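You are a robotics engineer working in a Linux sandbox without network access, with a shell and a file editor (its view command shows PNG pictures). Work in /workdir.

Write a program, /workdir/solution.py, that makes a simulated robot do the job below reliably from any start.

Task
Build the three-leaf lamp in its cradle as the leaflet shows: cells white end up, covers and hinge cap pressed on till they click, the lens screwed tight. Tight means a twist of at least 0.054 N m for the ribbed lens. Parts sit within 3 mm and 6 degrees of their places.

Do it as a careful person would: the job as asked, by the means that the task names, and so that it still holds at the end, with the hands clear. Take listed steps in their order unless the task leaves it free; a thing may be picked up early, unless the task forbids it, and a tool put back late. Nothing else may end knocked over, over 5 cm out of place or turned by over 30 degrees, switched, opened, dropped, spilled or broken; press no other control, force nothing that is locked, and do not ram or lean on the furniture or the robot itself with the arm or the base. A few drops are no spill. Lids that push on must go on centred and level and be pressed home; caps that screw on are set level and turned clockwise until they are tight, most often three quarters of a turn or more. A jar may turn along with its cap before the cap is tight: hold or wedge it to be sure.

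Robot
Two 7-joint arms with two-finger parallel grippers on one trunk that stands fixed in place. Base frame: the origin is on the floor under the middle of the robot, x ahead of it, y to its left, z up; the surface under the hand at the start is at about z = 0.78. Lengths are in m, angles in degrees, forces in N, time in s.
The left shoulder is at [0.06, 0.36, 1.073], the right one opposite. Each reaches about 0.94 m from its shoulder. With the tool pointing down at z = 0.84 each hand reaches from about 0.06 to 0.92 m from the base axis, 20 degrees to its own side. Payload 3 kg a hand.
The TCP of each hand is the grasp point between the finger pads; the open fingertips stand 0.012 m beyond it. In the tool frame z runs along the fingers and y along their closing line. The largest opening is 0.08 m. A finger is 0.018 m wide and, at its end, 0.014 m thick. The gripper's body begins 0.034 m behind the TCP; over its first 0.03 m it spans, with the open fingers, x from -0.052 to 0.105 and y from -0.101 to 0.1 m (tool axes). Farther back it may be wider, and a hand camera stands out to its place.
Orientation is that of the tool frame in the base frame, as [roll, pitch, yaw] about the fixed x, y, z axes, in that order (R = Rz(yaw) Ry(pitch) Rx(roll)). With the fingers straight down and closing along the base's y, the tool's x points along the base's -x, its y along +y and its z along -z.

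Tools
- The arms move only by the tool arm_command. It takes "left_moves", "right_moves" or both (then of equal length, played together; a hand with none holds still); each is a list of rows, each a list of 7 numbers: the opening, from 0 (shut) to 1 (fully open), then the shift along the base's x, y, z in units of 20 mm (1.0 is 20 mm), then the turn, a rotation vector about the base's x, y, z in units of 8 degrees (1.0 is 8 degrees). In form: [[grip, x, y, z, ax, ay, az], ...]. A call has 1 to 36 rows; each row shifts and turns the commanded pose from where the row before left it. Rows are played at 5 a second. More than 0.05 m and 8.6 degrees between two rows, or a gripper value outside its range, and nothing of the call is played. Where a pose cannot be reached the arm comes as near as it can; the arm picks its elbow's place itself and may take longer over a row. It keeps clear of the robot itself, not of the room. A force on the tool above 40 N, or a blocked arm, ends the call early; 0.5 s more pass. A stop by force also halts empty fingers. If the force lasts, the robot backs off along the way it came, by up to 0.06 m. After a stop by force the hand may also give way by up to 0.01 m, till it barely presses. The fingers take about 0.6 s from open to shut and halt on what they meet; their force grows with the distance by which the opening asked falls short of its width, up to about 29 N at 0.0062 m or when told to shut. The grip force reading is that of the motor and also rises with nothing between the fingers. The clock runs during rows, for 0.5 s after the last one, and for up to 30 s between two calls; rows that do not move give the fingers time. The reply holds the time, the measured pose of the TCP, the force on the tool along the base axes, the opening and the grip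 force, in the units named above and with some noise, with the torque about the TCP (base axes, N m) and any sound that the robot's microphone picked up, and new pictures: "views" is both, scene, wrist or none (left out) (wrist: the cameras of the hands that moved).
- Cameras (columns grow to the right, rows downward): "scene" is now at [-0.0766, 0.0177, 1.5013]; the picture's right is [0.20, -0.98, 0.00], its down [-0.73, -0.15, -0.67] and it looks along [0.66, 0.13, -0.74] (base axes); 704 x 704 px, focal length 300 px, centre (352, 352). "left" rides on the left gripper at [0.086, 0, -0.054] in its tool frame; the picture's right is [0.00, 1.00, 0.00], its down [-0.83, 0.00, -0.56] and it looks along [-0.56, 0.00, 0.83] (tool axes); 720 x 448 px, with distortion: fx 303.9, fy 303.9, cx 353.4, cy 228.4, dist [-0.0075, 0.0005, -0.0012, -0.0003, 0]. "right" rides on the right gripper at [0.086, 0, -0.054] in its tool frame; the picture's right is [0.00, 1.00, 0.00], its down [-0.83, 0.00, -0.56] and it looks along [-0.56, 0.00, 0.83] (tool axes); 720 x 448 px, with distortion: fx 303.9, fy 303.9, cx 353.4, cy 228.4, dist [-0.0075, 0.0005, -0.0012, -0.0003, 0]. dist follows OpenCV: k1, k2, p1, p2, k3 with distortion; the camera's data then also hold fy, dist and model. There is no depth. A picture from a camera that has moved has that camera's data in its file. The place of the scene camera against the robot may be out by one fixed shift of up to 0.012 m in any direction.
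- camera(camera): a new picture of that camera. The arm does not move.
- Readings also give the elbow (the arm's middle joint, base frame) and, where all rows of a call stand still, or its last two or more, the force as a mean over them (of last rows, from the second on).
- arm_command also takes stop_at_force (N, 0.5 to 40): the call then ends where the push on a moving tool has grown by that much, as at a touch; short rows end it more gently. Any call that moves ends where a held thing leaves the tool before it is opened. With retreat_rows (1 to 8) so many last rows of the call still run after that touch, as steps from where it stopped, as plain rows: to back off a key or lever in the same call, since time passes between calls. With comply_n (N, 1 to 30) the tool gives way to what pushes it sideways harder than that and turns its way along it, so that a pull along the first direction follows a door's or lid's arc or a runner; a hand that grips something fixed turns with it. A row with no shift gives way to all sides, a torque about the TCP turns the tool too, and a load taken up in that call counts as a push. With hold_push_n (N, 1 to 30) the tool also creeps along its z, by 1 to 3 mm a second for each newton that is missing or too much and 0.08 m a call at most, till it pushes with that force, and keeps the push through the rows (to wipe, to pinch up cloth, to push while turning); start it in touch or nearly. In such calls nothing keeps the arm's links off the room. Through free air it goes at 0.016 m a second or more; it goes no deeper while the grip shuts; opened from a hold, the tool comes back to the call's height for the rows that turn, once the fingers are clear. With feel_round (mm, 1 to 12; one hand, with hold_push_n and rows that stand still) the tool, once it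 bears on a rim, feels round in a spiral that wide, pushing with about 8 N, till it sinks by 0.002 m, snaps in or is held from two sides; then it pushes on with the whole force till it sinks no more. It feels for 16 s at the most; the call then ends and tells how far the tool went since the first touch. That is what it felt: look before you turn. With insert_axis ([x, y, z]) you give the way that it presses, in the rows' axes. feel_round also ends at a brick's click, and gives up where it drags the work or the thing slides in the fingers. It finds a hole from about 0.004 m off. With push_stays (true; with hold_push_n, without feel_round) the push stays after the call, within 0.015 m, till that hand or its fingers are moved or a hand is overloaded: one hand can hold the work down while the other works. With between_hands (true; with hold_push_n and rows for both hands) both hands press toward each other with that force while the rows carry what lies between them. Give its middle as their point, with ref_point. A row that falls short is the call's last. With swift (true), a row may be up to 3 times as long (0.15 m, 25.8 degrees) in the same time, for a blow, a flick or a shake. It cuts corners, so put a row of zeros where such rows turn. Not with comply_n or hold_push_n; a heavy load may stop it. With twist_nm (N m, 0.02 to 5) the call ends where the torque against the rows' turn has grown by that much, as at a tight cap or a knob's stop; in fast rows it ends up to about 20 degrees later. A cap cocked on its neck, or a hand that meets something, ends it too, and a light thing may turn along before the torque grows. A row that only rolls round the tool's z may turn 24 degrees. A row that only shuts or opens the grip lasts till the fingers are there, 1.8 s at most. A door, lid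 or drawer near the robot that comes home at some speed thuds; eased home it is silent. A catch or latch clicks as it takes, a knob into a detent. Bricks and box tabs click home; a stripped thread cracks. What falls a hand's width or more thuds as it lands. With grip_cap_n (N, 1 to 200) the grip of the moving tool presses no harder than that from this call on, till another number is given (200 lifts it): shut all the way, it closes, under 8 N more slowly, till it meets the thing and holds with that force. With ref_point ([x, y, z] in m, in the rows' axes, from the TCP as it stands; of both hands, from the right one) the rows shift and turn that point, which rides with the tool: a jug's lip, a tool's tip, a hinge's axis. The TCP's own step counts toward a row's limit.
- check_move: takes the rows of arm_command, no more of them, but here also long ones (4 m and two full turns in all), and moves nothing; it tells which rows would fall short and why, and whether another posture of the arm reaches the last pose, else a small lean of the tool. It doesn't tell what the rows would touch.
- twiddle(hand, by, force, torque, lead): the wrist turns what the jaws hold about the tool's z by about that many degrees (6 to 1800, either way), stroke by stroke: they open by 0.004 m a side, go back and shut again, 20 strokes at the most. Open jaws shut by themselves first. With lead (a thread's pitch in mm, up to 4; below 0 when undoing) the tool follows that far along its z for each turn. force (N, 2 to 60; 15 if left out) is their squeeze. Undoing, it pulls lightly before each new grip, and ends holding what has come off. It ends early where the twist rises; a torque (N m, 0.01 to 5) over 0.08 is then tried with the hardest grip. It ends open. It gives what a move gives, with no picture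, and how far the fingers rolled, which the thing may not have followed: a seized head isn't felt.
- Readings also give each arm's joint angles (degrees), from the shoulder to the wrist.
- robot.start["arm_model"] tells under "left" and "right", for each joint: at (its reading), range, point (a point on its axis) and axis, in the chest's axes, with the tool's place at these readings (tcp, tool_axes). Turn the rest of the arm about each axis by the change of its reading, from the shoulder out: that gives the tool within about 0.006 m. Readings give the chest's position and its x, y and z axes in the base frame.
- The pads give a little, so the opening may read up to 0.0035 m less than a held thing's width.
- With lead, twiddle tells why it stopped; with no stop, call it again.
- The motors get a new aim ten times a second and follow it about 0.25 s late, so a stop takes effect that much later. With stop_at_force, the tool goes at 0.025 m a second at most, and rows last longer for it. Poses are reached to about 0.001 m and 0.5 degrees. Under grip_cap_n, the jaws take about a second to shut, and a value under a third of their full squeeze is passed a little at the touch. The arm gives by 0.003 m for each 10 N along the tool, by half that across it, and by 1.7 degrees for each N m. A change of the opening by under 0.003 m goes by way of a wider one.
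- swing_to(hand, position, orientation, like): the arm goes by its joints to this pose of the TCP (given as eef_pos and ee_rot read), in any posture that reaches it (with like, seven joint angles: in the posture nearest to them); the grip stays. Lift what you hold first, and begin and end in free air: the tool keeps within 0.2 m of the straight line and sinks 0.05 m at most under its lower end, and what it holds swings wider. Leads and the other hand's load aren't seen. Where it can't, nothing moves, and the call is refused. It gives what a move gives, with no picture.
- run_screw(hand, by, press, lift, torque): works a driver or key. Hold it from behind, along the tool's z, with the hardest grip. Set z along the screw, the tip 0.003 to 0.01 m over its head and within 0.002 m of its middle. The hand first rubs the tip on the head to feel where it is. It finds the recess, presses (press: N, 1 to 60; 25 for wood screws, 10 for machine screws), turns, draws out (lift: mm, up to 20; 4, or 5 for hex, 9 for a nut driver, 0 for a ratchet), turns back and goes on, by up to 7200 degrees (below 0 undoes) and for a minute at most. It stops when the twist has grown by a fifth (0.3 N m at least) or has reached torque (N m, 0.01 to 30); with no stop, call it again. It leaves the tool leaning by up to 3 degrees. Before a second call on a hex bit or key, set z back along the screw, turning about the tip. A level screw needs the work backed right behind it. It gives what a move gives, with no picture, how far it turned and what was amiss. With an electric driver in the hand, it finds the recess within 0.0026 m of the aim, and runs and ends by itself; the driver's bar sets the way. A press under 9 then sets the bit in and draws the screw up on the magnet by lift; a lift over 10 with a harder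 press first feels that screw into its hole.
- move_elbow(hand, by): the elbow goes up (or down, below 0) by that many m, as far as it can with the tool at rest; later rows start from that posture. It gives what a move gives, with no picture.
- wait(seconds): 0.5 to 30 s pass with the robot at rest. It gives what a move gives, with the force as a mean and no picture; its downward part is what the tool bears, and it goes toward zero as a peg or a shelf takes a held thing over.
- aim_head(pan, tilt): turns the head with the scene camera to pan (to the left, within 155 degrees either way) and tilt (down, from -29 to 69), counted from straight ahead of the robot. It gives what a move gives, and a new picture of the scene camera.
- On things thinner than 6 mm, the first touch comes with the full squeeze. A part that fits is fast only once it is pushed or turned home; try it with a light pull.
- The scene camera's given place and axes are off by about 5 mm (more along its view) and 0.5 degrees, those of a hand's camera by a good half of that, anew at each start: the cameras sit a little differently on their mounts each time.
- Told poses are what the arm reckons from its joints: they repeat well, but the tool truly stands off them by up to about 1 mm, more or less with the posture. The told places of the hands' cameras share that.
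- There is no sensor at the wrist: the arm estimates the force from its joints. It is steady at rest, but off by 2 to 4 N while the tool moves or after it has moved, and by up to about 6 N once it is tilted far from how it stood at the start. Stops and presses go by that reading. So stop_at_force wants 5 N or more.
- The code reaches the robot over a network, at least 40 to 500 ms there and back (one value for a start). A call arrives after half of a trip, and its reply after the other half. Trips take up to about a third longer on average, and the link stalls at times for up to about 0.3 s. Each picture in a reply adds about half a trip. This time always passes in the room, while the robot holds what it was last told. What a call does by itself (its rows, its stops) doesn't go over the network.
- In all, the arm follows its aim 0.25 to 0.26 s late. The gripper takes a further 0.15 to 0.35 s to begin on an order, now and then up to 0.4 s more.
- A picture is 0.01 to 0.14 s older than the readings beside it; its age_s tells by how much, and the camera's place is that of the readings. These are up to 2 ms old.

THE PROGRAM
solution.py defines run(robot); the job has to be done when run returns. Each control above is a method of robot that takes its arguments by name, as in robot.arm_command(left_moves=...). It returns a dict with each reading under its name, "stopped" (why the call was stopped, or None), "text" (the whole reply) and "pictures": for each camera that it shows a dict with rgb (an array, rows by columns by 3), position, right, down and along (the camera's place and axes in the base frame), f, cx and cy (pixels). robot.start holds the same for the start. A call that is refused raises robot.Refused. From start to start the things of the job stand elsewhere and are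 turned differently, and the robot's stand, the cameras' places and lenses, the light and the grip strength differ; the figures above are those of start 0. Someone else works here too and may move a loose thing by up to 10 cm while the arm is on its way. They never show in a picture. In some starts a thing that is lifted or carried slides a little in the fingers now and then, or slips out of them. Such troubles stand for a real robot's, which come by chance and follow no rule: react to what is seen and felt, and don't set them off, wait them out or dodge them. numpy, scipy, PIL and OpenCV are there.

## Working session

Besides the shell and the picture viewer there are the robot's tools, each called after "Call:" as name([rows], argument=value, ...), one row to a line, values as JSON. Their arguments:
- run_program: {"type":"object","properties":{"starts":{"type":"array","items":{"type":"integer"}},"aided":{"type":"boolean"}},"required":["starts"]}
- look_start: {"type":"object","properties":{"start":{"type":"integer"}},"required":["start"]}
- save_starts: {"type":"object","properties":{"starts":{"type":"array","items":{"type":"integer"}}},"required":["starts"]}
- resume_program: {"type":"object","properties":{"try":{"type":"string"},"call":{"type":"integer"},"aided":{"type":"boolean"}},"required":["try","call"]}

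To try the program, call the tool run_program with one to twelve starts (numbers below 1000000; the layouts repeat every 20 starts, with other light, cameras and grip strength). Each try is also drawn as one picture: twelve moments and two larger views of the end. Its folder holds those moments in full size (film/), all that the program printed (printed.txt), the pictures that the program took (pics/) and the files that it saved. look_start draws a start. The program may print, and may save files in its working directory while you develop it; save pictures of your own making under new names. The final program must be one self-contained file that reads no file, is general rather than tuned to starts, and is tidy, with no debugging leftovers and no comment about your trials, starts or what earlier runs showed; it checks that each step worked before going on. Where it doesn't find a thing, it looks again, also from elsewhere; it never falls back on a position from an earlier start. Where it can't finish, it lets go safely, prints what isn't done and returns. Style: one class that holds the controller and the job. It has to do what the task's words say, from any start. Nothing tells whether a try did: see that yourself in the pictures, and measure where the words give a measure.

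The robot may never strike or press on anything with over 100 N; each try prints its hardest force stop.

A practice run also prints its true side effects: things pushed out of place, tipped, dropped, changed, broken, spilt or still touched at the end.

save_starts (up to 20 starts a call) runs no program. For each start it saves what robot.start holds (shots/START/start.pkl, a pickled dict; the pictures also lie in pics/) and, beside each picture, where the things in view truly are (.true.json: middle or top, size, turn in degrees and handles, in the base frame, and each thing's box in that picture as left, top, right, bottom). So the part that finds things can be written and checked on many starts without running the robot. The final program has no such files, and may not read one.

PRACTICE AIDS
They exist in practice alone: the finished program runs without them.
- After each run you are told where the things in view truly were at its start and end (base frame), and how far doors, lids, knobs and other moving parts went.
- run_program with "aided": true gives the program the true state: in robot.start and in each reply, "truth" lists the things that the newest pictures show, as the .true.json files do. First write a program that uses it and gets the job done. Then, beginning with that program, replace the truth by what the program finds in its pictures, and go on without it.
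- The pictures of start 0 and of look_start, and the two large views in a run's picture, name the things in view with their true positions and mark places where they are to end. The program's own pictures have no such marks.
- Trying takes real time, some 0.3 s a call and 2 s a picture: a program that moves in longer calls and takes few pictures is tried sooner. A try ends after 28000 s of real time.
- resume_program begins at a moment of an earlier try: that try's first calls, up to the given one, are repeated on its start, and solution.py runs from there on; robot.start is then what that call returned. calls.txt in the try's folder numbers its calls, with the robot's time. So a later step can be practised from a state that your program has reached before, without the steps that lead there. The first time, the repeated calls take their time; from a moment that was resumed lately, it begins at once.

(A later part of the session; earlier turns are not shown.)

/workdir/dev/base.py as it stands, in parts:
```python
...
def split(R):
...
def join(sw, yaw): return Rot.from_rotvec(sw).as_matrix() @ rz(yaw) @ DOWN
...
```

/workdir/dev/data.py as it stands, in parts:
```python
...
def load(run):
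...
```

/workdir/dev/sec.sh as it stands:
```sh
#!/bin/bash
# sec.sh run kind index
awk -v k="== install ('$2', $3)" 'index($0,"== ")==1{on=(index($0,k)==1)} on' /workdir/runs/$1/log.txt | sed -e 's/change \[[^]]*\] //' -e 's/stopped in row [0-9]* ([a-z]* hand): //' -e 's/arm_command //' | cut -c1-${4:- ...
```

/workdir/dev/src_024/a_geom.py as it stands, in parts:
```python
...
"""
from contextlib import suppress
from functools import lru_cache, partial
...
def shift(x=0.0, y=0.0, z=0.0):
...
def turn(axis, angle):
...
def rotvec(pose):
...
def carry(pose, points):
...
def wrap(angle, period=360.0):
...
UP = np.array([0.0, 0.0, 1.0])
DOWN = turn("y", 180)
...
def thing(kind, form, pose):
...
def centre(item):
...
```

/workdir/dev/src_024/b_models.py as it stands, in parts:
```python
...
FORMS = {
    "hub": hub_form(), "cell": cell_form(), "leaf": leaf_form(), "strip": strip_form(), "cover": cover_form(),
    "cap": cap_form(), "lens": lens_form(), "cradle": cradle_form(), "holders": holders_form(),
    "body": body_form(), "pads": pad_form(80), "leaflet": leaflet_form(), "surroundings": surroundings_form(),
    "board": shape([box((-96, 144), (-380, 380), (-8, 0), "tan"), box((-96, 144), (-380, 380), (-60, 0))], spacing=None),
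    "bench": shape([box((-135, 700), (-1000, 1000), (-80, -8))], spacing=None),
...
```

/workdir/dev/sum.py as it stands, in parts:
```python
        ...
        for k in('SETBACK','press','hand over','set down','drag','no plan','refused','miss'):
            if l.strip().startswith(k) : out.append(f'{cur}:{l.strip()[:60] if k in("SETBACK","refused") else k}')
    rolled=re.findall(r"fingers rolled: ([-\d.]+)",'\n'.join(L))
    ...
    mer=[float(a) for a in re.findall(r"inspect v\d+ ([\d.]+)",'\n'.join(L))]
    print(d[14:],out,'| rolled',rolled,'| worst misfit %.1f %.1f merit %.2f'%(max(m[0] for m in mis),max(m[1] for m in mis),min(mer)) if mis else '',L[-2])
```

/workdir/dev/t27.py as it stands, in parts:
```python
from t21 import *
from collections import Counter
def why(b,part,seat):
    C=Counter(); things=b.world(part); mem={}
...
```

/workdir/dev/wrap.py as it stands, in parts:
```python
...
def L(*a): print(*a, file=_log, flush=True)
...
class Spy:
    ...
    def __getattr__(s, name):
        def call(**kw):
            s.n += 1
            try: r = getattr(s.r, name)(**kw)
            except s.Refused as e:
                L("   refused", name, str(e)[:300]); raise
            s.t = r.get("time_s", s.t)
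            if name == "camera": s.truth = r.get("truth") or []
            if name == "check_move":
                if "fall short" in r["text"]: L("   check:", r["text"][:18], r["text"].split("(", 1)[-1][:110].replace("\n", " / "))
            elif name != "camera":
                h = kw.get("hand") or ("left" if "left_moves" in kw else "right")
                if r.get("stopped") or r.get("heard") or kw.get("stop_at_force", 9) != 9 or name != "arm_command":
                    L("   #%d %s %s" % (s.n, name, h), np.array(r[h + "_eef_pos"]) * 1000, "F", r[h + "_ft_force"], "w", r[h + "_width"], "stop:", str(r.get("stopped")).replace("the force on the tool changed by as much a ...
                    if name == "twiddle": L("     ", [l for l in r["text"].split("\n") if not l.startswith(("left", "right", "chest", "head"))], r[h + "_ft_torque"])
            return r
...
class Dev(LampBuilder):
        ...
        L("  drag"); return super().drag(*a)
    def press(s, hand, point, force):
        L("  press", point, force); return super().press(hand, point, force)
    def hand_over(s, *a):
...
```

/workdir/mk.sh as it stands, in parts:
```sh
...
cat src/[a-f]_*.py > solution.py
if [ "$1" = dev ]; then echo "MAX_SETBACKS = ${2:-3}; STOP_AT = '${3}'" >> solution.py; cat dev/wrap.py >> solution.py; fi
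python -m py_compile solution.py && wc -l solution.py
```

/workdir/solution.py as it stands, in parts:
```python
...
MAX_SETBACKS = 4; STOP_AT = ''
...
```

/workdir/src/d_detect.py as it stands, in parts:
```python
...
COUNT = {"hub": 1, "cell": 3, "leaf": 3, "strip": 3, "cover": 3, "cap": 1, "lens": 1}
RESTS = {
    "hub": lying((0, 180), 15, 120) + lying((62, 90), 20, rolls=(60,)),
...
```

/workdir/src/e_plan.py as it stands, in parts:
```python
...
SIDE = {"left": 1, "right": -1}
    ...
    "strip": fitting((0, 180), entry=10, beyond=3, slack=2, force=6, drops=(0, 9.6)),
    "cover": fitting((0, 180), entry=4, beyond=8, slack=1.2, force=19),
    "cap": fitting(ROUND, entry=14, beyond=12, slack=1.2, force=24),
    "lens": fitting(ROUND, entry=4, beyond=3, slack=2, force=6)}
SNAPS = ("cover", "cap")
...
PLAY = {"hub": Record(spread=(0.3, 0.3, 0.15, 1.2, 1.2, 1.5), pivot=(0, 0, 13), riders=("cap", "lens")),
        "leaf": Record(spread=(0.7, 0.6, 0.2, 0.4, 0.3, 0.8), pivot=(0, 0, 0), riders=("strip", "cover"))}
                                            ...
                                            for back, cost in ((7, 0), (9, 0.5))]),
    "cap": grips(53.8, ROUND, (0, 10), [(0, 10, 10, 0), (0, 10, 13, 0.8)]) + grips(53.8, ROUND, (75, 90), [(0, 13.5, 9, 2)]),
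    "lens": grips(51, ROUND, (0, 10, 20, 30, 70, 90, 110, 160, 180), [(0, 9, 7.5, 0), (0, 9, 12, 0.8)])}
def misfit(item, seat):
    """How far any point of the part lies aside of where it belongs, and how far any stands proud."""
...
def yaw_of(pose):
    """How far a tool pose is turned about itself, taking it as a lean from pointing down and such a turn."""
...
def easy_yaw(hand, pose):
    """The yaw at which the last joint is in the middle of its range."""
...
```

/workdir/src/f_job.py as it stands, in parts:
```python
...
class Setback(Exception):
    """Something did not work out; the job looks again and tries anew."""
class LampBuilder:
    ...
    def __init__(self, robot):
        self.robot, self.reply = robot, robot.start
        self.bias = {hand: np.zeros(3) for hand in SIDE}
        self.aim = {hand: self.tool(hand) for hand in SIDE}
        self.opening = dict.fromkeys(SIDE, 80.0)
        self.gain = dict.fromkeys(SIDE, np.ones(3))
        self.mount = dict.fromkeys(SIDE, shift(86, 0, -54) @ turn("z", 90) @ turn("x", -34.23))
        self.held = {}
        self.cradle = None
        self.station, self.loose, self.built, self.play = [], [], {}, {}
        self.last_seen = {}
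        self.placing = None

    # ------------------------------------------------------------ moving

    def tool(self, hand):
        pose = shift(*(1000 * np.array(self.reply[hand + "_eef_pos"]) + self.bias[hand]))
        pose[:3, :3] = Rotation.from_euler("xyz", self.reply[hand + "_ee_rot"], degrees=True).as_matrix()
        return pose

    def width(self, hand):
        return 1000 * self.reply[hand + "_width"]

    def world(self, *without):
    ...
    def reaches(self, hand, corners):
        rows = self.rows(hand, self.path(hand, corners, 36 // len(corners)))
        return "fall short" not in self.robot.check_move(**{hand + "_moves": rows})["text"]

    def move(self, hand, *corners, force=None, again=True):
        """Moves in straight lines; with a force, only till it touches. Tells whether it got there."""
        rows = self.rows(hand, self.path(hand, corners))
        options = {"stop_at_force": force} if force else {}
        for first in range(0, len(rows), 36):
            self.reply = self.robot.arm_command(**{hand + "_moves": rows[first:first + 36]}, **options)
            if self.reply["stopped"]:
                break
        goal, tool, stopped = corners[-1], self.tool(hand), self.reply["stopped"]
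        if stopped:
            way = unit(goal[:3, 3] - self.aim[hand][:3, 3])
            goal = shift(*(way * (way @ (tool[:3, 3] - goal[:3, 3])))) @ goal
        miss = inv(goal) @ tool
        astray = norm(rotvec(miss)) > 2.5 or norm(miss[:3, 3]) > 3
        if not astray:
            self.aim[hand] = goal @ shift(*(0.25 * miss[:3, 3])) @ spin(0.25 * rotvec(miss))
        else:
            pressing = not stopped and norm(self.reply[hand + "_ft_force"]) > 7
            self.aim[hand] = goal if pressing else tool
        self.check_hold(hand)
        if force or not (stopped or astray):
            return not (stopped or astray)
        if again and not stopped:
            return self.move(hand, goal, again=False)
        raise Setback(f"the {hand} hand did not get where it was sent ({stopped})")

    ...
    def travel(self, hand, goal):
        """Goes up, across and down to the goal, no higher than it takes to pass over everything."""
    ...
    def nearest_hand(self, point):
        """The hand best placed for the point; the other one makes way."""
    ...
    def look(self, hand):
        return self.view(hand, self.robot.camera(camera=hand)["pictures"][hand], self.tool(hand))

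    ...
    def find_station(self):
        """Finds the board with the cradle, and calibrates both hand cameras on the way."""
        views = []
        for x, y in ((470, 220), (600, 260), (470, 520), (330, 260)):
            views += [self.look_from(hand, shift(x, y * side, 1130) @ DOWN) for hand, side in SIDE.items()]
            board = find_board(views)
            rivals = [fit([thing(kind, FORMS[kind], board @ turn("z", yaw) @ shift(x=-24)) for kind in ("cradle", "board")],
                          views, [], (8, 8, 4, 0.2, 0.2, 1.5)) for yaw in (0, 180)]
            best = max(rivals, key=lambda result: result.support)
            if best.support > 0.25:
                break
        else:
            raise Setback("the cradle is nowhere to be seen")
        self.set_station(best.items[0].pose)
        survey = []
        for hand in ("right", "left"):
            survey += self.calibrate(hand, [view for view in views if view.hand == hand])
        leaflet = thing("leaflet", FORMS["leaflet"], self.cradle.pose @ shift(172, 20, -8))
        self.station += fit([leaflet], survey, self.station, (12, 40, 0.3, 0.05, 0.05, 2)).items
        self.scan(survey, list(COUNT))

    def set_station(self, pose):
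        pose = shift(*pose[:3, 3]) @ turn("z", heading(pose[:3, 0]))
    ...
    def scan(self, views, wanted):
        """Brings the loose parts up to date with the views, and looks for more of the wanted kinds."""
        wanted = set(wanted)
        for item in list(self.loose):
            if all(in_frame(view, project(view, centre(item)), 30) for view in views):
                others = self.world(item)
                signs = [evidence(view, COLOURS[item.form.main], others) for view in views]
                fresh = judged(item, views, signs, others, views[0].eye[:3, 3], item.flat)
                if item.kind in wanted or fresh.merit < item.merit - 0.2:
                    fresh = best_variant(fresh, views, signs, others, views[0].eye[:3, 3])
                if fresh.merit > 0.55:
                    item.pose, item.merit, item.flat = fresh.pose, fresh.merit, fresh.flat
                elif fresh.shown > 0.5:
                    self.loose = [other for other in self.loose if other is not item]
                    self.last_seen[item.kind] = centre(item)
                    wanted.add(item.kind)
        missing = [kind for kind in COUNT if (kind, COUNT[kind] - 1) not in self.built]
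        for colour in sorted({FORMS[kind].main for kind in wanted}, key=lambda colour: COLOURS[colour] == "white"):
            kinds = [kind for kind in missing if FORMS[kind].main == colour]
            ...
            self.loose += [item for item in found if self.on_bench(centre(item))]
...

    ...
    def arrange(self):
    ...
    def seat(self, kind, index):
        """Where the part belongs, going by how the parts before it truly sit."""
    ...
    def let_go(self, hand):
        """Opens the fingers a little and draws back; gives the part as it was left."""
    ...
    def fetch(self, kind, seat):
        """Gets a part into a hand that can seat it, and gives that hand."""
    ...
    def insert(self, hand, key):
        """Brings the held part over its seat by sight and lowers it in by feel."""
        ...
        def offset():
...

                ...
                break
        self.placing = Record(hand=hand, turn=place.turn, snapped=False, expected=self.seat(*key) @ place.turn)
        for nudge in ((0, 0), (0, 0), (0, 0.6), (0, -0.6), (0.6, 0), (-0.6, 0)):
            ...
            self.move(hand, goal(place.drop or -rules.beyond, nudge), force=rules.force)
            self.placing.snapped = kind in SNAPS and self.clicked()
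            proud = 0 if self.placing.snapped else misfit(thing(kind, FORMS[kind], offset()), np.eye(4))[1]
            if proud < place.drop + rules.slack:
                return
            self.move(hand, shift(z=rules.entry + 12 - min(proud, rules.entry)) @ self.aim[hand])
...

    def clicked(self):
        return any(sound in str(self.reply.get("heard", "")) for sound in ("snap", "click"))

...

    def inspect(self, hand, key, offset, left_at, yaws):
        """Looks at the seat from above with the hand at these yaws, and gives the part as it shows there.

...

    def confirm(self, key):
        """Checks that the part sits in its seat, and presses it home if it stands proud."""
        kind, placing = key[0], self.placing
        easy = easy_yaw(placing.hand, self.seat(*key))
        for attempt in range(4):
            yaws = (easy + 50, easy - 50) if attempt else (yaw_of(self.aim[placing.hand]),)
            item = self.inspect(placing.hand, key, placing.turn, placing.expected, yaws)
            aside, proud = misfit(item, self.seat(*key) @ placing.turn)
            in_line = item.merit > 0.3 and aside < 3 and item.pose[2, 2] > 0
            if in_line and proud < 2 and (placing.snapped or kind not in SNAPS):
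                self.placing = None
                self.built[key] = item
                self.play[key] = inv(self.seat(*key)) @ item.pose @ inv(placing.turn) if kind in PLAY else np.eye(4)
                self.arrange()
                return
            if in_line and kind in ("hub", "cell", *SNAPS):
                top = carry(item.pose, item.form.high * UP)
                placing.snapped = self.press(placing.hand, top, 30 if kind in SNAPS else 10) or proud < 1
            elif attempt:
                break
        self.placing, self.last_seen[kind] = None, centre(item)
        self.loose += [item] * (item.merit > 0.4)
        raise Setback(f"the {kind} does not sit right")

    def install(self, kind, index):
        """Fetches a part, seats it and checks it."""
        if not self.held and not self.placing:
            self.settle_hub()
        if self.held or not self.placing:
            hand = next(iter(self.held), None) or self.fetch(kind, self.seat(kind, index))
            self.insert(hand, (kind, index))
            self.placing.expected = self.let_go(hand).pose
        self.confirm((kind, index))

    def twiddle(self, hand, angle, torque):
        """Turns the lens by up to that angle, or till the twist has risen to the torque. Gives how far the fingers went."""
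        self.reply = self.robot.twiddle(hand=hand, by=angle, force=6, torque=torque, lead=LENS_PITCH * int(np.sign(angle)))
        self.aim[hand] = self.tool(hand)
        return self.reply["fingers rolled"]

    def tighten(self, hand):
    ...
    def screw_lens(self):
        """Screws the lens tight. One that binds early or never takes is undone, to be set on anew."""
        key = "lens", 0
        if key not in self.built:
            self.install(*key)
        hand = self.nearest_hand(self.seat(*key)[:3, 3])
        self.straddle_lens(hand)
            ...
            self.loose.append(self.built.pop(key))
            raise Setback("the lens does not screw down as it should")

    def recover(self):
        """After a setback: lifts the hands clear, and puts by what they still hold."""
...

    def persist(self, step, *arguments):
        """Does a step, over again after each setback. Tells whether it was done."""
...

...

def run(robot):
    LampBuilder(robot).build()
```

```bash
cd /workdir && dev/sec.sh 023_start1 cover 2 220 | tail -7; dev/sec.sh 024_start6 cap 0 220| tail -7;  dev/sec.sh 024_start9 cap 0 220| tail -7; dev/sec.sh 024_start9 lens 0 220| tail -4; python - <<'EOF'
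import pickle,glob
for run in sorted(glob.glob('/workdir/runs/02[347]_*')):
    fs=sorted(glob.glob(run+'/v*.pkl')); T={}
    for f in fs[-9:]:
        for t in pickle.load(open(f,'rb'))['truth']:
            k=t['name'].split()[-1]
            if k in('cap','hub','lens') : T[k]=(t['centre'][2],t.get('tilt'))
    d=pickle.load(open(fs[-1],'rb'))
    print(run[14:],T,[(t['centre'][2],t.get('tilt')) for t in d['truth'] if t['name'].endswith('cover')])
EOF
```

```text
   held v104 to place (-0.0 -0.3 8.8 | yaw 0.2 tilt 0.2) e-t [1.2 0.7 0.2] y-120.0 t0 bias [ 0.6  0.4 -0.4] hub [ 0.  -0.3 -0.2]
   #332 right [608.8 -74.7 882.3] F [1.0, 0.7, 4.5] w 0.0389 stop: F heard: None
   held v105 to place (0.1 -0.4 0.7 | yaw -0.1 tilt 0.2) e-t [1.4 0.8 0.1] y-120.0 t0 bias [ 0.4  0.4 -0.4] hub [ 0.  -0.3 -0.2]
   #334 right [608.4 -74.6 881.6] F [1.2, 0.5, 1.5] w 0.0472 stop: None heard: pop
  inspect v106 0.96 (-0.2 -0.4 -0.2 | yaw 0.3 tilt 0.3) misfit 0.7 0.0 e-t [1.2 0.3 0.2] y-120.0 t0 bias [ 0.7  0.2 -0.4] hub [ 0.3 -0.1 -0.1]
   #339 right [609.4 -74.1 891. ] F [0.7, -0.2, 3.3] w 0.0 stop: F heard: snap
  inspect v108 0.97 (-0.3 -0.3 0.3 | yaw 0.2 tilt 0.7) misfit 0.6 0.7 e-t [1.  0.3 0.7] y-120.0 t0 bias [ 0.6  0.1 -0.1] hub [ 0.3 -0.1 -0.1]
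  grasp v121 (542.6 244.9 788.7 | yaw -27.1 tilt 0.1) e-t [-0.4 -1.1  0.9] y-90.0 t0 width 52.8
   held v122 to place (0.5 0.4 42.5 | yaw -0.6 tilt 0.5) e-t [-0.5 -1.   0.5] y-48.0 t1 bias [-0.6  0.2 -0.1] hub [ 0.4 -0.1  0.2]
   held v123 to place (0.5 0.1 19.6 | yaw -0.9 tilt 0.3) e-t [-1.2 -0.1  0.5] y-48.0 t1 bias [-0.6  0.5 -0.4] hub [ 0.4 -0.1  0.2]
   held v124 to place (0.5 0.1 17.5 | yaw -0.9 tilt 0.3) e-t [-1.2 -0.   0.4] y-47.0 t1 bias [-0.5  0.4 -0.5] hub [ 0.4 -0.1  0.2]
   #368 left [451.7 147.2 889.3] F [0.3, 2.5, -1.6] w 0.0528 stop: F heard: snap
   #369 left [451.7 147.3 890.5] F [1.1, 1.5, 0.3] w 0.061 stop: None heard: pop, pop
  inspect v125 0.68 (-0.1 -0.2 -0.0 | yaw -0.2 tilt 0.4) misfit 0.4 0.3 e-t [-0.7 -0.4  0.9] y-46.0 t0 bias [-0.4  0.4 -0.4] hub [ 0.4 -0.1  0.2]
  grasp v119 (742.6 95.9 787.7 | yaw 146.1 tilt 0.1) e-t [-0.4 -0.1 -0.1] y-90.0 t0 width 53.2
   held v120 to place (0.3 0.1 42.8 | yaw -0.6 tilt 0.4) e-t [-0.9  0.1  0.3] y-56.0 t0 bias [-0.   0.2  0.4] hub [0.3 0.3 0.2]
   held v121 to place (-0.2 -0.1 19.4 | yaw 0.4 tilt 0.3) e-t [-0.4  0.3 -0. ] y-56.0 t1 bias [0.1 0.3 0.3] hub [0.3 0.3 0.2]
   held v122 to place (-0.2 -0.1 16.9 | yaw 0.4 tilt 0.3) e-t [-0.5  0.4  0.4] y-56.0 t1 bias [-0.   0.3  0. ] hub [0.3 0.3 0.2]
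   #363 left [652.6  -2.1 889.3] F [-3.9, 2.8, 19.0] w 0.0532 stop: None heard: snap
   #364 left [652.6  -1.9 889.4] F [2.0, 1.5, -0.2] w 0.0604 stop: None heard: pop
  inspect v123 0.68 (-0.4 -0.4 -0.1 | yaw 0.0 tilt 0.2) misfit 0.6 0.1 e-t [-0.3 -0.3  0.4] y-56.0 t1 bias [0.3 0.2 0.3] hub [0.3 0.3 0.2]
   held v129 to place (-0.3 0.2 7.1 | yaw -0.3 tilt 0.4) e-t [-0.3 -0.  -1.1] y-114.0 t3 bias [-0.6 -0.2 -0.4] hub [0.4 0.6 0.1]
   #388 right [652.7  -2.  907.7] F [0.4, 0.1, 0.3] w 0.05 stop: F heard: None
   held v130 to place (-1.4 0.6 -0.2 | yaw -0.0 tilt 2.1) e-t [-0.5  0.5 -1.4] y-114.0 t2 bias [-0.3 -0.2 -0.2] hub [0.4 0.6 0.1]
  inspect v131 0.75 (0.1 0.4 -0.2 | yaw -0.1 tilt 0.3) misfit 0.4 -0.1 e-t [-0.6  0.  -1.4] y-114.0 t1 bias [-0.3 -0.1 -0.7] hub [0.4 0.6 0.1]
023_start0 {'hub': (0.833, 0), 'cap': (0.881, 0), 'lens': (0.906, 0)} [(0.872, 0), (0.872, 0), (0.872, 0)]
023_start1 {'hub': (0.833, 0), 'cap': (0.881, 0), 'lens': (0.906, 0)} [(0.872, 0), (0.872, 0), (0.872, 0)]
023_start19 {'hub': (0.833, 0), 'cap': (0.881, 0), 'lens': (0.906, 0)} [(0.872, 0), (0.872, 0), (0.872, 0)]
023_start4 {'hub': (0.833, 0), 'cap': (0.881, 0), 'lens': (0.906, 0)} [(0.872, 0), (0.872, 0), (0.872, 0)]
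023_start8 {'hub': (0.834, 4), 'cap': (0.801, 0), 'lens': (0.793, 0)} [(0.794, 0), (0.786, 0), (0.786, 0)]
023_start9 {'hub': (0.833, 0), 'cap': (0.801, 0), 'lens': (0.801, 0)} [(0.794, 0), (0.786, 0), (0.794, 0)]
024_start15 {'hub': (0.834, 0), 'cap': (0.881, 0), 'lens': (0.906, 0)} [(0.872, 0), (0.872, 0), (0.872, 0)]
024_start17 {'hub': (0.833, 0), 'cap': (0.881, 0), 'lens': (0.906, 0)} [(0.872, 0), (0.872, 0), (0.872, 0)]
024_start3 {'hub': (0.834, 0), 'cap': (0.881, 0), 'lens': (0.906, 0)} [(0.872, 0), (0.872, 0), (0.872, 0)]
024_start6 {'hub': (0.834, 0), 'cap': (0.881, 0), 'lens': (0.906, 0)} [(0.872, 0), (0.872, 0), (0.872, 0)]
024_start8 {'hub': (0.833, 0), 'cap': (0.881, 0), 'lens': (0.906, 0)} [(0.872, 0), (0.872, 0), (0.872, 0)]
024_start9 {'hub': (0.834, 1), 'cap': (0.881, 1), 'lens': (0.906, 1)} [(0.872, 0), (0.872, 0), (0.872, 0)]
027_start10 {'hub': (0.833, 0), 'cap': (0.881, 0), 'lens': (0.906, 0)} [(0.872, 0), (0.872, 0), (0.872, 0)]
027_start11 {'hub': (0.834, 0), 'cap': (0.881, 0), 'lens': (0.906, 0)} [(0.872, 0), (0.872, 0), (0.872, 0)]
027_start16 {'hub': (0.833, 0), 'cap': (0.881, 0), 'lens': (0.906, 0)} [(0.872, 0), (0.872, 0), (0.872, 0)]
027_start2 {'hub': (0.833, 0), 'cap': (0.881, 0), 'lens': (0.906, 0)} [(0.872, 0), (0.872, 0), (0.872, 0)]
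027_start5 {'hub': (0.834, 0), 'cap': (0.881, 0), 'lens': (0.906, 0)} [(0.872, 0), (0.872, 0), (0.872, 0)]
027_start7 {'hub': (0.834, 1), 'cap': (0.881, 1), 'lens': (0.906, 1)} [(0.872, 0), (0.872, 0), (0.872, 0)]
```

```bash
cd /workdir && python - <<'EOF'
p='src/f_job.py'; s=open(p).read()
def rep(a,b,n=1):
    global s
    assert s.count(a)>=1,a
    assert n==0 or s.count(a)==n,(a,s.count(a))
    s=s.replace(a,b)
def between(a,b,new):
    global s
    s=s[:s.index(a)]+new+s[s.index(b):]
rep('''        self.placing = None

    # ------------------------------------------------------------ moving
''','''        self.placing = None
        self.snaps, self.surveyed, self.tight = 0, False, False

    def call(self, control, **arguments):
        """Works a control of the robot, and keeps count of the snap fits that are heard to take or to pop open."""
        reply = getattr(self.robot, control)(**arguments)
        heard = str(reply.get("heard"))
        self.snaps += heard.count("snap") - heard.count("pop")
        return reply

    # ------------------------------------------------------------ moving
''')
rep('self.robot.check_move(','self.call("check_move", ')
rep('self.robot.arm_command(','self.call("arm_command", ',2)
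rep('self.robot.camera(','self.call("camera", ')
rep('self.robot.twiddle(','self.call("twiddle", ')
rep('''        self.scan(survey, list(COUNT))
''','''        self.scan(survey, list(COUNT))
        self.surveyed = True
''')
rep('''missing = [kind for kind in COUNT if (kind, COUNT[kind] - 1) not in self.built]''','''missing = sorted({kind for kind, index in PARTS if (kind, index) not in self.built})''')
rep('''self.placing = Record(hand=hand, turn=place.turn, snapped=False, expected=self.seat(*key) @ place.turn)''','''self.placing = Record(hand=hand, turn=place.turn, left_at=self.seat(*key) @ place.turn)''')
rep('''            self.placing.snapped = kind in SNAPS and self.clicked()
            proud = 0 if self.placing.snapped else misfit(thing(kind, FORMS[kind], offset()), np.eye(4))[1]
            if proud < place.drop + rules.slack:
''','''            proud = misfit(thing(kind, FORMS[kind], offset()), np.eye(4))[1]
            if proud < place.drop + rules.slack or self.snaps > len(self.snap_fits()):
''')
between("    def clicked(self)","    def inspect(self",'''    def snap_fits(self):
        """The covers and the cap that are on, the latest first."""
        return [key for key in reversed(self.built) if key[0] in SNAPS]

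    def press(self, hand, item, force):
        """Presses down with the shut fingers on the middle of the item, or on whatever stands on it there."""
        middle = carry(item.pose, item.form.high * UP)
        over = [carry(other.pose, other.form.skin) for other in (item, *self.built.values())]
        top = max(points[norm(points[:, :2] - middle[:2], axis=1) < 16, 2].max(initial=0) for points in over)
        pose = shift(*middle[:2], top + 12) @ turn("z", yaw_of(self.aim[hand])) @ DOWN
        self.opening[hand] = 0.0
        self.travel(hand, shift(z=25) @ pose)
        self.move(hand, shift(z=-6 - force / 2) @ pose, force=force)
        self.move(hand, shift(z=25) @ pose)

    def settle_hub(self):
        """Presses the hub back into its socket if it has been tipped."""
        if norm(rotvec(self.play.get(("hub", 0), np.eye(4)))[:2]) > 2.4:
            self.press(self.nearest_hand(self.cradle.pose[:3, 3]), self.built["hub", 0], 10)
            self.play["hub", 0] = np.eye(4)
            self.arrange()

    def press_home(self):
        """Presses the covers and the cap till each has been heard to snap home."""
        keys = self.snap_fits()
        for turn_number, key in enumerate(keys[:1] + keys * 2):
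            hand = self.nearest_hand(centre(self.built[key]))
            if turn_number:
                self.check_again(hand, key)
            self.press(hand, self.built[key], 30)
            if self.snaps >= len(keys):
                return
        print("all covers sit flush and have been pressed, but one snap went unheard")
        self.snaps = len(keys)

''')
between("    def confirm(self","    def twiddle(self",'''    def confirm(self, key):
        """Checks that the part just placed sits in its seat, and presses it down if it stands proud."""
        kind, placing = key[0], self.placing
        easy = easy_yaw(placing.hand, self.seat(*key))
        for attempt in range(4):
            yaws = (easy + 50, easy - 50) if attempt else (yaw_of(self.aim[placing.hand]),)
            item = self.inspect(placing.hand, key, placing.turn, placing.left_at, yaws)
            aside, proud = misfit(item, self.seat(*key) @ placing.turn)
            in_line = item.merit > 0.3 and aside < 3 and item.pose[2, 2] > 0
            if in_line and proud < 2:
                self.placing = None
                self.built[key] = item
                self.play[key] = inv(self.seat(*key)) @ item.pose @ inv(placing.turn) if kind in PLAY else np.eye(4)
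                self.arrange()
                return
            if in_line and kind in ("hub", "cell", *SNAPS):
                self.press(placing.hand, item, 10)
            elif attempt:
                break
        self.placing, self.last_seen[kind] = None, centre(item)
        self.loose += [item] * (item.merit > 0.4)
        raise Setback(f"the {kind} does not sit right")

    def check_again(self, hand, key):
        """Checks that a part put on earlier is still in its seat."""
        if key[0] == "cover":
            self.placing = Record(hand=hand, turn=np.eye(4), left_at=self.built.pop(key).pose)
            self.confirm(key)

    def install(self, key):
        """Fetches a part, seats it and checks it."""
        if not self.held and not self.placing:
            self.settle_hub()
        if self.held or not self.placing:
            hand = next(iter(self.held), None) or self.fetch(key[0], self.seat(*key))
            self.insert(hand, key)
            self.placing.left_at = self.let_go(hand).pose
        self.confirm(key)

''')
rep('''        key = "lens", 0
        if key not in self.built:
            self.install(*key)
''','''        key = "lens", 0
''')
rep('''            raise Setback("the lens does not screw down as it should")
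''','''            raise Setback("the lens does not screw down as it should")
        self.tight = True
''')
between("    def persist(self","def run(robot)",'''    def still_to_do(self):
        """The steps that are left, in their order, each as its name and what does it."""
        steps = [("finding the cradle", self.find_station)] * (not self.surveyed)
        if self.snaps < len(self.snap_fits()):
            steps.append((f"pressing home all {len(self.snap_fits())} snap fits", self.press_home))
        steps += [(f"{key[0]} {key[1] + 1} of {COUNT[key[0]]}", partial(self.install, key)) for key in PARTS if key not in self.built]
        return steps + [("screwing the lens tight", self.screw_lens)] * (not self.tight)

    def attempt(self, step):
        """Does a step; after a setback, gets ready to go on. Tells whether the step was done."""
        try:
            step()
            return True
        except (Setback, self.robot.Refused) as setback:
            print("setback:", setback)
        for _ in range(3):
            with suppress(Setback, self.robot.Refused):
                self.recover()
                break
        return False

    def build(self):
        tries = Counter()
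        while (steps := self.still_to_do()) and tries[steps[0][0]] < 8:
            tries[steps[0][0]] += 1
            self.attempt(steps[0][1])
        for hand in SIDE:
            any(self.attempt(partial(self.park, hand)) for _ in range(3))
        print("not done: " + ", ".join(name for name, _ in steps) if steps else "the lamp is built")


''')
open(p,'w').write(s)
p='src/d_detect.py'; s=open(p).read()
rep('''RESTS = {''','''PARTS = [(kind, index) for kind, count in COUNT.items() for index in range(count)]
RESTS = {''')
open(p,'w').write(s)
p='src/a_geom.py'; s=open(p).read()
rep('from contextlib','from collections import Counter\nfrom contextlib')
open(p,'w').write(s)
p='src/e_plan.py'; s=open(p).read()
rep('entry=4, beyond=8, slack=1.2, force=19','entry=4, beyond=4, slack=2.5, force=8')
rep('entry=14, beyond=12, slack=1.2, force=24','entry=14, beyond=4, slack=3.5, force=8')
open(p,'w').write(s)
p='dev/wrap.py'; s=open(p).read()
between("    def persist(s","def run(robot)",'''    def attempt(s, step):
        name = getattr(step, "func", step).__name__; a = getattr(step, "args", ((),))[0]
        L("==", name, a, "call", s.robot.n, "t", s.robot.t, "cpu %.0f" % time.process_time(), "v", s.shots, "snaps", s.snaps)
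        if a and a[0] == globals().get("STOP_AT"): raise KeyboardInterrupt
        def logged():
            try: step()
            except Setback as e:
                L("  SETBACK", e, "call", s.robot.n, "v", s.shots); s.setbacks = getattr(s, "setbacks", 0) + 1
                if s.setbacks >= MAX_SETBACKS: raise KeyboardInterrupt
                raise
        return super().attempt(logged)
''')
rep('''    def press(s, hand, point, force):
        L("  press", point, force); return super().press(hand, point, force)''','''    def press(s, hand, item, force):
        L("  press", item.kind, force); return super().press(hand, item, force)''')
rep('''            if name == "check_move":''','''            if name in ("camera", "check_move") and r.get("heard"): L("   #%d %s" % (s.n, name), "heard:", r["heard"])
            if name == "check_move":''')
open(p,'w').write(s)
EOF
./mk.sh dev 4
```

```text
1873 solution.py
```

```bash
cd /workdir && python - <<'EOF'
p='src/f_job.py'; s=open(p).read()
def rep(a,b,n=1):
    global s
    assert s.count(a)==n,(a,s.count(a))
    s=s.replace(a,b)
rep('''            if proud < place.drop + rules.slack or self.snaps > len(self.snap_fits()):''','''            if proud < place.drop + rules.slack or self.has_snapped(kind):''')
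rep('''            if in_line and proud < 2:
''','''            if (in_line and proud < 2) or self.has_snapped(kind):
''')
rep('''    def press(self, hand, item''','''    def has_snapped(self, kind):
        """Whether the part that is being placed has been heard to snap home already."""
        return kind in SNAPS and self.snaps > len(self.snap_fits())

    def press(self, hand, item''')
rep('''        if self.snaps < len(self.snap_fits()):
''','''        if self.snaps < len(self.snap_fits()) and not self.placing and not self.held:
''')
open(p,'w').write(s)
p='src/e_plan.py'; s=open(p).read()
rep('(0, 10, 13, 0.8)','(0, 10, 14.5, 0.8)')
open(p,'w').write(s)
EOF
sed -i "s/if l.strip().startswith(k) :/if l.strip().startswith(k) and not l.strip().endswith(' 30'):/" dev/sum.py
python - <<'EOF'
p='/workdir/dev/sum.py'; s=open(p).read()
s=s.replace("    rolled=","    snd=''.join({'snap':'S','pop':'p'}.get(w.strip(),'['+w+']') if w!='PRESS' else '_' for l in L for w in (['PRESS'] if l.strip().startswith('press') and l.endswith(' 30') else l.split('heard: ')[1].split(',') if 'heard: ' in l and 'heard: None' not in l else []))\n    rolled=").replace("'| rolled'","snd,'| rolled'")
open(p,'w').write(s)
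EOF
./mk.sh dev 4; python dev/sum.py 027 | cut -c1-150
```

```text
1877 solution.py
027_start10 [] SSSS | rolled ['709.0', '2.0'] | worst misfit 1.4 0.9 merit 0.60 end call 404 t 696.1 cpu 102
027_start11 ['cover,2:12 held'] SSSp_SS | rolled ['719.0', '3.0'] | worst misfit 2.7 1.4 merit 0.58 end call 424 t 686.4 cpu 97
027_start16 ['cell,0:hand over'] SSSS | rolled ['699.0', '2.0'] | worst misfit 1.7 1.4 merit 0.57 end call 414 t 702.9 cpu 152
027_start2 ['hub,0:miss', 'hub,0:SETBACK the hub slipped out of the fingers call 37 v 15', 'cell,0:press', 'leaf,1:9 held', 'leaf,2:14 held', 'strip,1
027_start5 ['leaf,1:SETBACK the leaf is not where it was call 153 v 55'] SSSS | rolled ['709.0', '9.0', '2.0'] | worst misfit 1.3 2.2 merit 0.53 end c
027_start7 [] SSSS | rolled ['695.0', '3.0'] | worst misfit 1.4 0.6 merit 0.55 end call 404 t 721.6 cpu 106
```

Call:
run_program(starts=[12,13,14,18], aided=true)

```text
start 12: the program ran to its end; ended at 682 s after 449 calls; force stops 0; side effects: none; picture: runs/028_start12/film.png
truly, at the start (base frame, m): orange hub middle [0.689, 0.21, 0.825], turned -70.0 degrees; purple cell middle [0.553, 0.245, 0.813], turned -90.0 degrees; grey leaf middle [0.515, 0.325, 0.794], turned 106.0 degrees; light strip middle [0.547, -0.205, 0.8], turned -90.0 degrees; purple cell middle [0.553, 0.2, 0.813], turned -90.0 degrees; grey leaf middle [0.625, 0.315, 0.794], turned 90.0 degrees; light strip middle [0.625, -0.205, 0.8], turned -90.0 degrees; purple cell middle [0.553, 0.155, 0.813], turned -90.0 degrees; grey leaf middle [0.814, 0.386, 0.787], turned -126.0 degrees; light strip middle [0.703, -0.205, 0.8], turned -90.0 degrees; opal cover middle [0.522, -0.395, 0.79], turned 178.0 degrees; opal cover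 middle [0.626, -0.288, 0.794], turned -179.0 degrees; opal cover middle [0.626, -0.403, 0.792], turned 119.0 degrees; orange hinge cap middle [0.693, 0.096, 0.801], turned -90.0 degrees; ribbed lens middle [0.799, -0.317, 0.793], turned -98.0 degrees; lamp cradle middle [0.622, 0.0, 0.825], turned -90.0 degrees
truly, at the end (base frame, m): orange hub middle [0.598, 0.006, 0.833], turned 29.0 degrees; grey leaf middle [0.681, 0.0, 0.863], turned 0.0 degrees; grey leaf middle [0.561, -0.068, 0.863], turned -120.0 degrees; grey leaf middle [0.562, 0.07, 0.863], turned 120.0 degrees; opal cover middle [0.558, -0.073, 0.872], turned -120.0 degrees; opal cover middle [0.688, 0.0, 0.872], turned -180.0 degrees; opal cover middle [0.558, 0.075, 0.872], turned 120.0 degrees; orange hinge cap middle [0.601, 0.0, 0.881], turned -54.0 degrees; ribbed lens middle [0.601, 0.0, 0.901], turned -47.0 degrees; battery middle [0.538, -0.63, 0.793], turned -4.0 degrees; driver board middle [0.559, -0.65, 0.786], turned to -0.0 degrees (shut 0.0, open 170.0); driver board middle [0.612, -0.632, 0.786], turned to -0.0 degrees (shut 0.0, open 170.0); driver board middle [0.532, -0.748, 0.786], turned to -0.0 degrees (shut 0.0, open 170.0); battery middle [0.637, -0.654, 0.793], turned 174.0 degrees; battery middle [0.559, -0.766, 0.793], turned -173.0 degrees
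truly, parts that move: battery lead turns from 0 (shut) to 110 (open) degrees: -0 at the start, -0 to -0 on the way, -0 at the end; green press button slides from 0 (shut) to 5 (open) mm: -0 at the start, -0 to -0 on the way, -0 at the end; driver board turns from 0 (shut) to 170 (open) degrees: -0 at the start, -0 to -0 on the way, -0 at the end; driver board turns from 0 (shut) to 170 (open) degrees: -0 at the start, -0 to -0 on the way, -0 at the end; driver board turns from 0 (shut) to 170 (open) degrees: -0 at the start, -0 to -0 on the way, -0 at the end; driver board turns from 0 (shut) to 170 (open) degrees: -0 at the start, -0 to -0 on the way, -0 at the end
setback: the strip slipped out of the fingers
the lamp is built

start 13: the program ran to its end; ended at 663 s after 413 calls; force stops 0; side effects: none; picture: runs/028_start13/film.png
truly, at the start (base frame, m): orange hub middle [0.693, 0.359, 0.817], turned 119.0 degrees; purple cell middle [0.453, 0.245, 0.813], turned -90.0 degrees; grey leaf middle [0.411, 0.288, 0.794], turned -91.0 degrees; light strip middle [0.447, -0.205, 0.8], turned -90.0 degrees; purple cell middle [0.453, 0.2, 0.813], turned -90.0 degrees; grey leaf middle [0.502, 0.312, 0.794], turned 23.0 degrees; light strip middle [0.525, -0.205, 0.8], turned -90.0 degrees; purple cell middle [0.453, 0.155, 0.813], turned -90.0 degrees; grey leaf middle [0.603, 0.315, 0.794], turned 90.0 degrees; light strip middle [0.603, -0.205, 0.8], turned -90.0 degrees; opal cover middle [0.432, -0.304, 0.794], turned 2.0 degrees; opal cover middle [0.55, -0.368, 0.794], turned -1.0 degrees; opal cover middle [0.683, -0.362, 0.791], turned 160.0 degrees; orange hinge cap middle [0.593, 0.096, 0.801], turned -90.0 degrees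; ribbed lens middle [0.593, -0.092, 0.801], turned -90.0 degrees; green press button middle [0.796, -0.341, 0.857], slid to -0.0 (shut 0.0, open 0.005)
truly, at the end (base frame, m): orange hub middle [0.498, -0.006, 0.833], turned 151.0 degrees; grey leaf middle [0.581, 0.0, 0.863], turned -1.0 degrees; grey leaf middle [0.461, 0.068, 0.863], turned 119.0 degrees; grey leaf middle [0.462, -0.069, 0.863], turned -121.0 degrees; opal cover middle [0.587, 0.0, 0.872], turned 0.0 degrees; opal cover middle [0.458, 0.074, 0.872], turned 120.0 degrees; opal cover middle [0.458, -0.075, 0.872], turned -121.0 degrees; orange hinge cap middle [0.501, 0.0, 0.881], turned -36.0 degrees; ribbed lens middle [0.501, 0.0, 0.901], turned -112.0 degrees; battery middle [0.438, -0.63, 0.793], turned -4.0 degrees; driver board middle [0.459, -0.65, 0.786], turned to -0.0 degrees (shut 0.0, open 170.0); driver board middle [0.512, -0.632, 0.786], turned to -0.0 degrees (shut 0.0, open 170.0); battery middle [0.537, -0.654, 0.793], turned 174.0 degrees; battery middle [0.601, -0.63, 0.793], turned 3.0 degrees; driver board middle [0.577, -0.652, 0.786], turned to 0.0 degrees (shut 0.0, open 170.0); driver board middle [0.432, -0.748, 0.786], turned to -0.0 degrees (shut 0.0, open 170.0)
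truly, parts that move: green press button slides from 0 (shut) to 5 (open) mm: -0 at the start, -0 to -0 on the way, -0 at the end; battery lead turns from 0 (shut) to 110 (open) degrees: -0 at the start, -0 to -0 on the way, -0 at the end; driver board turns from 0 (shut) to 170 (open) degrees: -0 at the start, -0 to -0 on the way, -0 at the end; driver board turns from 0 (shut) to 170 (open) degrees: -0 at the start, -0 to -0 on the way, -0 at the end; driver board turns from 0 (shut) to 170 (open) degrees: -0 at the start, -0 to -0 on the way, -0 at the end; driver board turns from 0 (shut) to 170 (open) degrees: 0 at the start, 0 to 0 on the way, 0 at the end; driver board turns from 0 (shut) to 170 (open) degrees: -0 at the start, -0 to -0 on the way, -0 at the end
the lamp is built

start 14: the program ran to its end; ended at 753 s after 419 calls; force stops 0; side effects: none; picture: runs/028_start14/film.png
truly, at the start (base frame, m): orange hub middle [0.689, 0.26, 0.825], turned -70.0 degrees; purple cell middle [0.569, 0.311, 0.813], turned -91.0 degrees; grey leaf middle [0.514, 0.388, 0.794], turned -94.0 degrees; light strip middle [0.547, -0.155, 0.8], turned -90.0 degrees; purple cell middle [0.553, 0.25, 0.813], turned -90.0 degrees; grey leaf middle [0.625, 0.365, 0.794], turned 90.0 degrees; light strip middle [0.625, -0.155, 0.8], turned -90.0 degrees; purple cell middle [0.572, 0.205, 0.813], turned -3.0 degrees; grey leaf middle [0.745, 0.413, 0.795], turned -24.0 degrees; light strip middle [0.703, -0.155, 0.8], turned -90.0 degrees; opal cover middle [0.532, -0.296, 0.794], turned -81.0 degrees; opal cover middle [0.647, -0.267, 0.794], turned 20.0 degrees; opal cover middle [0.705, -0.4, 0.786], turned -21.0 degrees; orange hinge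 cap middle [0.693, 0.146, 0.801], turned -90.0 degrees; ribbed lens middle [0.79, -0.261, 0.793], turned -62.0 degrees; lamp cradle middle [0.622, 0.05, 0.825], turned -90.0 degrees
truly, at the end (base frame, m): orange hub middle [0.598, 0.055, 0.833], turned 30.0 degrees; grey leaf middle [0.681, 0.05, 0.863], turned -1.0 degrees; grey leaf middle [0.562, 0.119, 0.863], turned 120.0 degrees; grey leaf middle [0.561, -0.018, 0.863], turned -120.0 degrees; opal cover middle [0.688, 0.049, 0.872], turned 180.0 degrees; opal cover middle [0.558, -0.024, 0.872], turned 60.0 degrees; opal cover middle [0.559, 0.125, 0.872], turned 120.0 degrees; orange hinge cap middle [0.601, 0.05, 0.881], turned -45.0 degrees; ribbed lens middle [0.601, 0.05, 0.901], turned -3.0 degrees; battery middle [0.538, -0.58, 0.793], turned -4.0 degrees; driver board middle [0.559, -0.6, 0.786], turned to -0.0 degrees (shut 0.0, open 170.0); driver board middle [0.612, -0.582, 0.786], turned to -0.0 degrees (shut 0.0, open 170.0); driver board middle [0.532, -0.698, 0.786], turned to -0.0 degrees (shut 0.0, open 170.0); battery middle [0.637, -0.604, 0.793], turned 174.0 degrees; battery middle [0.559, -0.716, 0.793], turned -173.0 degrees; battery middle [0.613, -0.692, 0.793], turned 9.0 degrees
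truly, parts that move: battery lead turns from 0 (shut) to 110 (open) degrees: -0 at the start, -0 to -0 on the way, -0 at the end; green press button slides from 0 (shut) to 5 (open) mm: -0 at the start, -0 to -0 on the way, -0 at the end; driver board turns from 0 (shut) to 170 (open) degrees: -0 at the start, -0 to -0 on the way, -0 at the end; driver board turns from 0 (shut) to 170 (open) degrees: -0 at the start, -0 to -0 on the way, -0 at the end; driver board turns from 0 (shut) to 170 (open) degrees: -0 at the start, -0 to -0 on the way, -0 at the end; driver board turns from 0 (shut) to 170 (open) degrees: -0 at the start, -0 to -0 on the way, -0 at the end
the lamp is built

start 18: the program ran to its end; ended at 572 s after 293 calls; force stops 0; side effects: none; picture: runs/028_start18/film.png
truly, at the start (base frame, m): orange hub middle [0.639, 0.36, 0.825], turned -70.0 degrees; purple cell middle [0.488, 0.383, 0.813], turned 164.0 degrees; grey leaf middle [0.474, 0.528, 0.794], turned -77.0 degrees; light strip middle [0.497, -0.055, 0.8], turned -90.0 degrees; purple cell middle [0.503, 0.35, 0.813], turned -90.0 degrees; grey leaf middle [0.575, 0.465, 0.794], turned 90.0 degrees; light strip middle [0.575, -0.055, 0.8], turned -90.0 degrees; purple cell middle [0.559, 0.291, 0.813], turned 95.0 degrees; grey leaf middle [0.656, 0.538, 0.793], turned -112.0 degrees; light strip middle [0.653, -0.055, 0.8], turned -90.0 degrees; opal cover middle [0.438, -0.092, 0.788], turned 88.0 degrees; opal cover middle [0.548, -0.249, 0.792], turned 127.0 degrees; opal cover middle [0.64, -0.251, 0.792], turned 93.0 degrees; orange hinge cap middle [0.643, 0.246, 0.801], turned -90.0 degrees; ribbed lens middle [0.739, -0.212, 0.793],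 turned 29.0 degrees; lamp cradle middle [0.572, 0.15, 0.825], turned -90.0 degrees
truly, at the end (base frame, m): orange hub middle [0.548, 0.156, 0.833], turned 30.0 degrees; purple cell middle [0.537, 0.15, 0.857], turned 82.0 degrees; grey leaf middle [0.63, 0.15, 0.863], turned 0.0 degrees; light strip middle [0.437, 0.231, 0.784], turned -75.0 degrees; purple cell middle [0.559, 0.138, 0.857], turned -109.0 degrees; grey leaf middle [0.512, 0.082, 0.863], turned -120.0 degrees; light strip middle [0.636, 0.149, 0.862], turned 180.0 degrees; purple cell middle [0.559, 0.163, 0.857], turned 148.0 degrees; grey leaf middle [0.512, 0.219, 0.863], turned 120.0 degrees; light strip middle [0.509, 0.226, 0.862], turned -60.0 degrees; opal cover middle [0.437, -0.092, 0.788], turned 88.0 degrees; opal cover middle [0.548, -0.249, 0.792], turned 127.0 degrees; opal cover middle [0.64, -0.251, 0.792], turned 93.0 degrees; orange hinge cap middle [0.643, 0.246, 0.801], turned -90.0 degrees; ribbed lens middle [0.739, -0.212, 0.793], turned 29.0 degrees; lamp cradle middle [0.572, 0.15, 0.825], turned -90.0 degrees
truly, parts that move: battery lead turns from 0 (shut) to 110 (open) degrees: -0 at the start, -0 to -0 on the way, -0 at the end; green press button slides from 0 (shut) to 5 (open) mm: -0 at the start, -0 to -0 on the way, -0 at the end
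setback: the strip slipped out of the fingers
setback: the left hand did not get where it was sent (None)
setback: the left hand did not get where it was sent (None)
dev stop
```

```bash
cd /workdir && python dev/sum.py 028; dev/sec.sh 028_start18 strip 2 230 | tail -40; dev/sec.sh 028_start12 cap 0 200 | tail -5; grep -A4 "== press_home" runs/028_start12/log.txt | cut -c1-170 | tail -12
```

```text
028_start12 ['leaf,0:13 held', 'strip,1:miss', 'strip,1:SETBACK the strip slipped out of the fingers call 266 v 97'] SSS_S | rolled ['714.0', '2.0'] | worst misfit 1.7 1.0 merit 0.53 end call 449 t 681.6 cpu 105
028_start13 [] SSS_S | rolled ['673.0', '2.0'] | worst misfit 1.4 2.1 merit 0.49 end call 413 t 662.7 cpu 94
028_start14 ['leaf,1:8 held'] SSS_S | rolled ['715.0', '3.0'] | worst misfit 1.3 1.3 merit 0.41 end call 419 t 753.3 cpu 96
028_start18 ['cell,1:press', 'strip,1:miss', 'strip,1:SETBACK the strip slipped out of the fingers call 243 v 83', 'strip,2:no plan', 'strip,2:drag', 'strip,2:miss', 'strip,2:miss', 'strip,2:SETBACK the left hand did not get where it was sent (None) c', 'strip,2:miss', 'strip,2:miss', 'strip,2:SETBACK the left hand did not get where it was sent (None) c', 'strip,2:miss', 'strip,2:miss', 'strip,2:SETBACK the left hand did not get where it was sent (None) c']  | rolled [] | worst misfit 1.4 0.6 merit 0.58 end call 293 t 571.3 cpu 76
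== install ('strip', 2) call 269 t 513.0 cpu 72 v 91 snaps 0
  located v95 strip 1.00  (436.1 231.2 786.9 | yaw -73.7 tilt 170.7) e-t [-0.5  0.   0.3] y-74.0 t171
  no plan
  drag
   #281 left [437.4 231.7 801. ] F [0.2, -2.1, 0.6] w 0.0 stop: F heard: None
   #282 left [337.2 231.7 798.9] F [1.2, 0.2, -0.2] w 0.0 stop: None heard: None
   miss [ 25.  -31.9  -0.6] [-16.8  -1.4 109. ] goal [302.4 276.8 930. ] lean/yaw [0. 0. 0.] 0 [69.4, -51.1, -52.5, 173.8, -66.2, 57.1, -36.7] [-0.3, -3.0, -0.4] w 79.9
   miss [ 25.  -31.9  -0.6] [-16.8  -1.4 109. ] goal [302.4 276.8 930. ] lean/yaw [0. 0. 0.] 0 [69.4, -51.1, -52.5, 173.8, -66.2, 57.1, -36.7] [-0.3, -3.0, -0.4] w 79.9
  SETBACK the left hand did not get where it was sent (None) call 285 v 95
== install ('strip', 2) call 287 t 559.8 cpu 76 v 95 snaps 0
   miss [-0.1  0.1  8.5] [-0.1  0.2  0. ] goal [302.4 276.8 930. ] lean/yaw [0. 0. 0.] 0 [67.7, -72.6, -63.0, 173.7, -61.2, 75.7, 61.9] [-0.7, -2.3, 1.5] w 79.9
   miss [-0.1  0.1  8.5] [-0.1  0.2  0. ] goal [302.4 276.8 930. ] lean/yaw [0. 0. 0.] 0 [67.7, -72.6, -63.0, 173.7, -61.2, 75.7, 61.9] [-0.7, -2.3, 1.5] w 79.9
  SETBACK the left hand did not get where it was sent (None) call 289 v 95
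== install ('strip', 2) call 291 t 568.3 cpu 76 v 95 snaps 0
   miss [ 0.2  0.1 11. ] [ 0.2 -0.1 -0.1] goal [302.4 276.8 930. ] lean/yaw [0. 0. 0.] 0 [67.5, -73.4, -62.7, 173.8, -61.2, 76.1, 61.9] [-0.5, -1.5, -0.8] w 79.9
   miss [ 0.2  0.1 11. ] [ 0.2 -0.1 -0.1] goal [302.4 276.8 930. ] lean/yaw [0. 0. 0.] 0 [67.5, -73.4, -62.7, 173.8, -61.2, 76.1, 61.9] [-0.5, -1.5, -0.8] w 79.9
  SETBACK the left hand did not get where it was sent (None) call 293 v 95
final [] real 584
end call 293 t 571.3 cpu 76
   held v142 to place (-2.5 0.6 19.8 | yaw -0.4 tilt 0.1) e-t [ 0.2 -0.1  1.1] y-54.0 t1 bias [ 0.3 -0.1 -0.4] hub [0.4 0.3 0.4]
   held v143 to place (-2.4 0.6 17.0 | yaw -0.6 tilt 0.2) e-t [0.3 0.  1.3] y-54.0 t1 bias [ 0.2 -0.3 -0.3] hub [0.4 0.3 0.4]
   #409 left [602.8  -1.7 894.8] F [0.0, -0.4, 0.7] w 0.0529 stop: F heard: None
   held v144 to place (-3.3 0.4 1.2 | yaw -0.7 tilt 0.6) e-t [0.8 0.5 1.5] y-54.0 t1 bias [ 0.2  0.  -0.4] hub [0.4 0.3 0.4]
  inspect v145 0.69 (0.1 0.3 0.9 | yaw -0.2 tilt 0.2) misfit 0.4 1.0 e-t [0.9 0.1 1.2] y-54.0 t0 bias [ 0.3 -0.5 -0.5] hub [0.4 0.3 0.4]
== press_home () call 414 t 549.8 cpu 101 v 145 snaps 3
  press cap 30
   #416 arm_command left [604.4  -2.  907.3] F [1.0, -1.5, 1.5] w 0.0 stop: stopped in row 3 (left hand): F heard: snap
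== install ('lens', 0) call 417 t 555.2 cpu 101 v 145 snaps 4
  located v147 lens 0.90 flat (800.0 -315.0 779.6 | yaw 0.1 tilt 0.0) e-t [ 1.   2.  -0.4] y-98.0 t0
```

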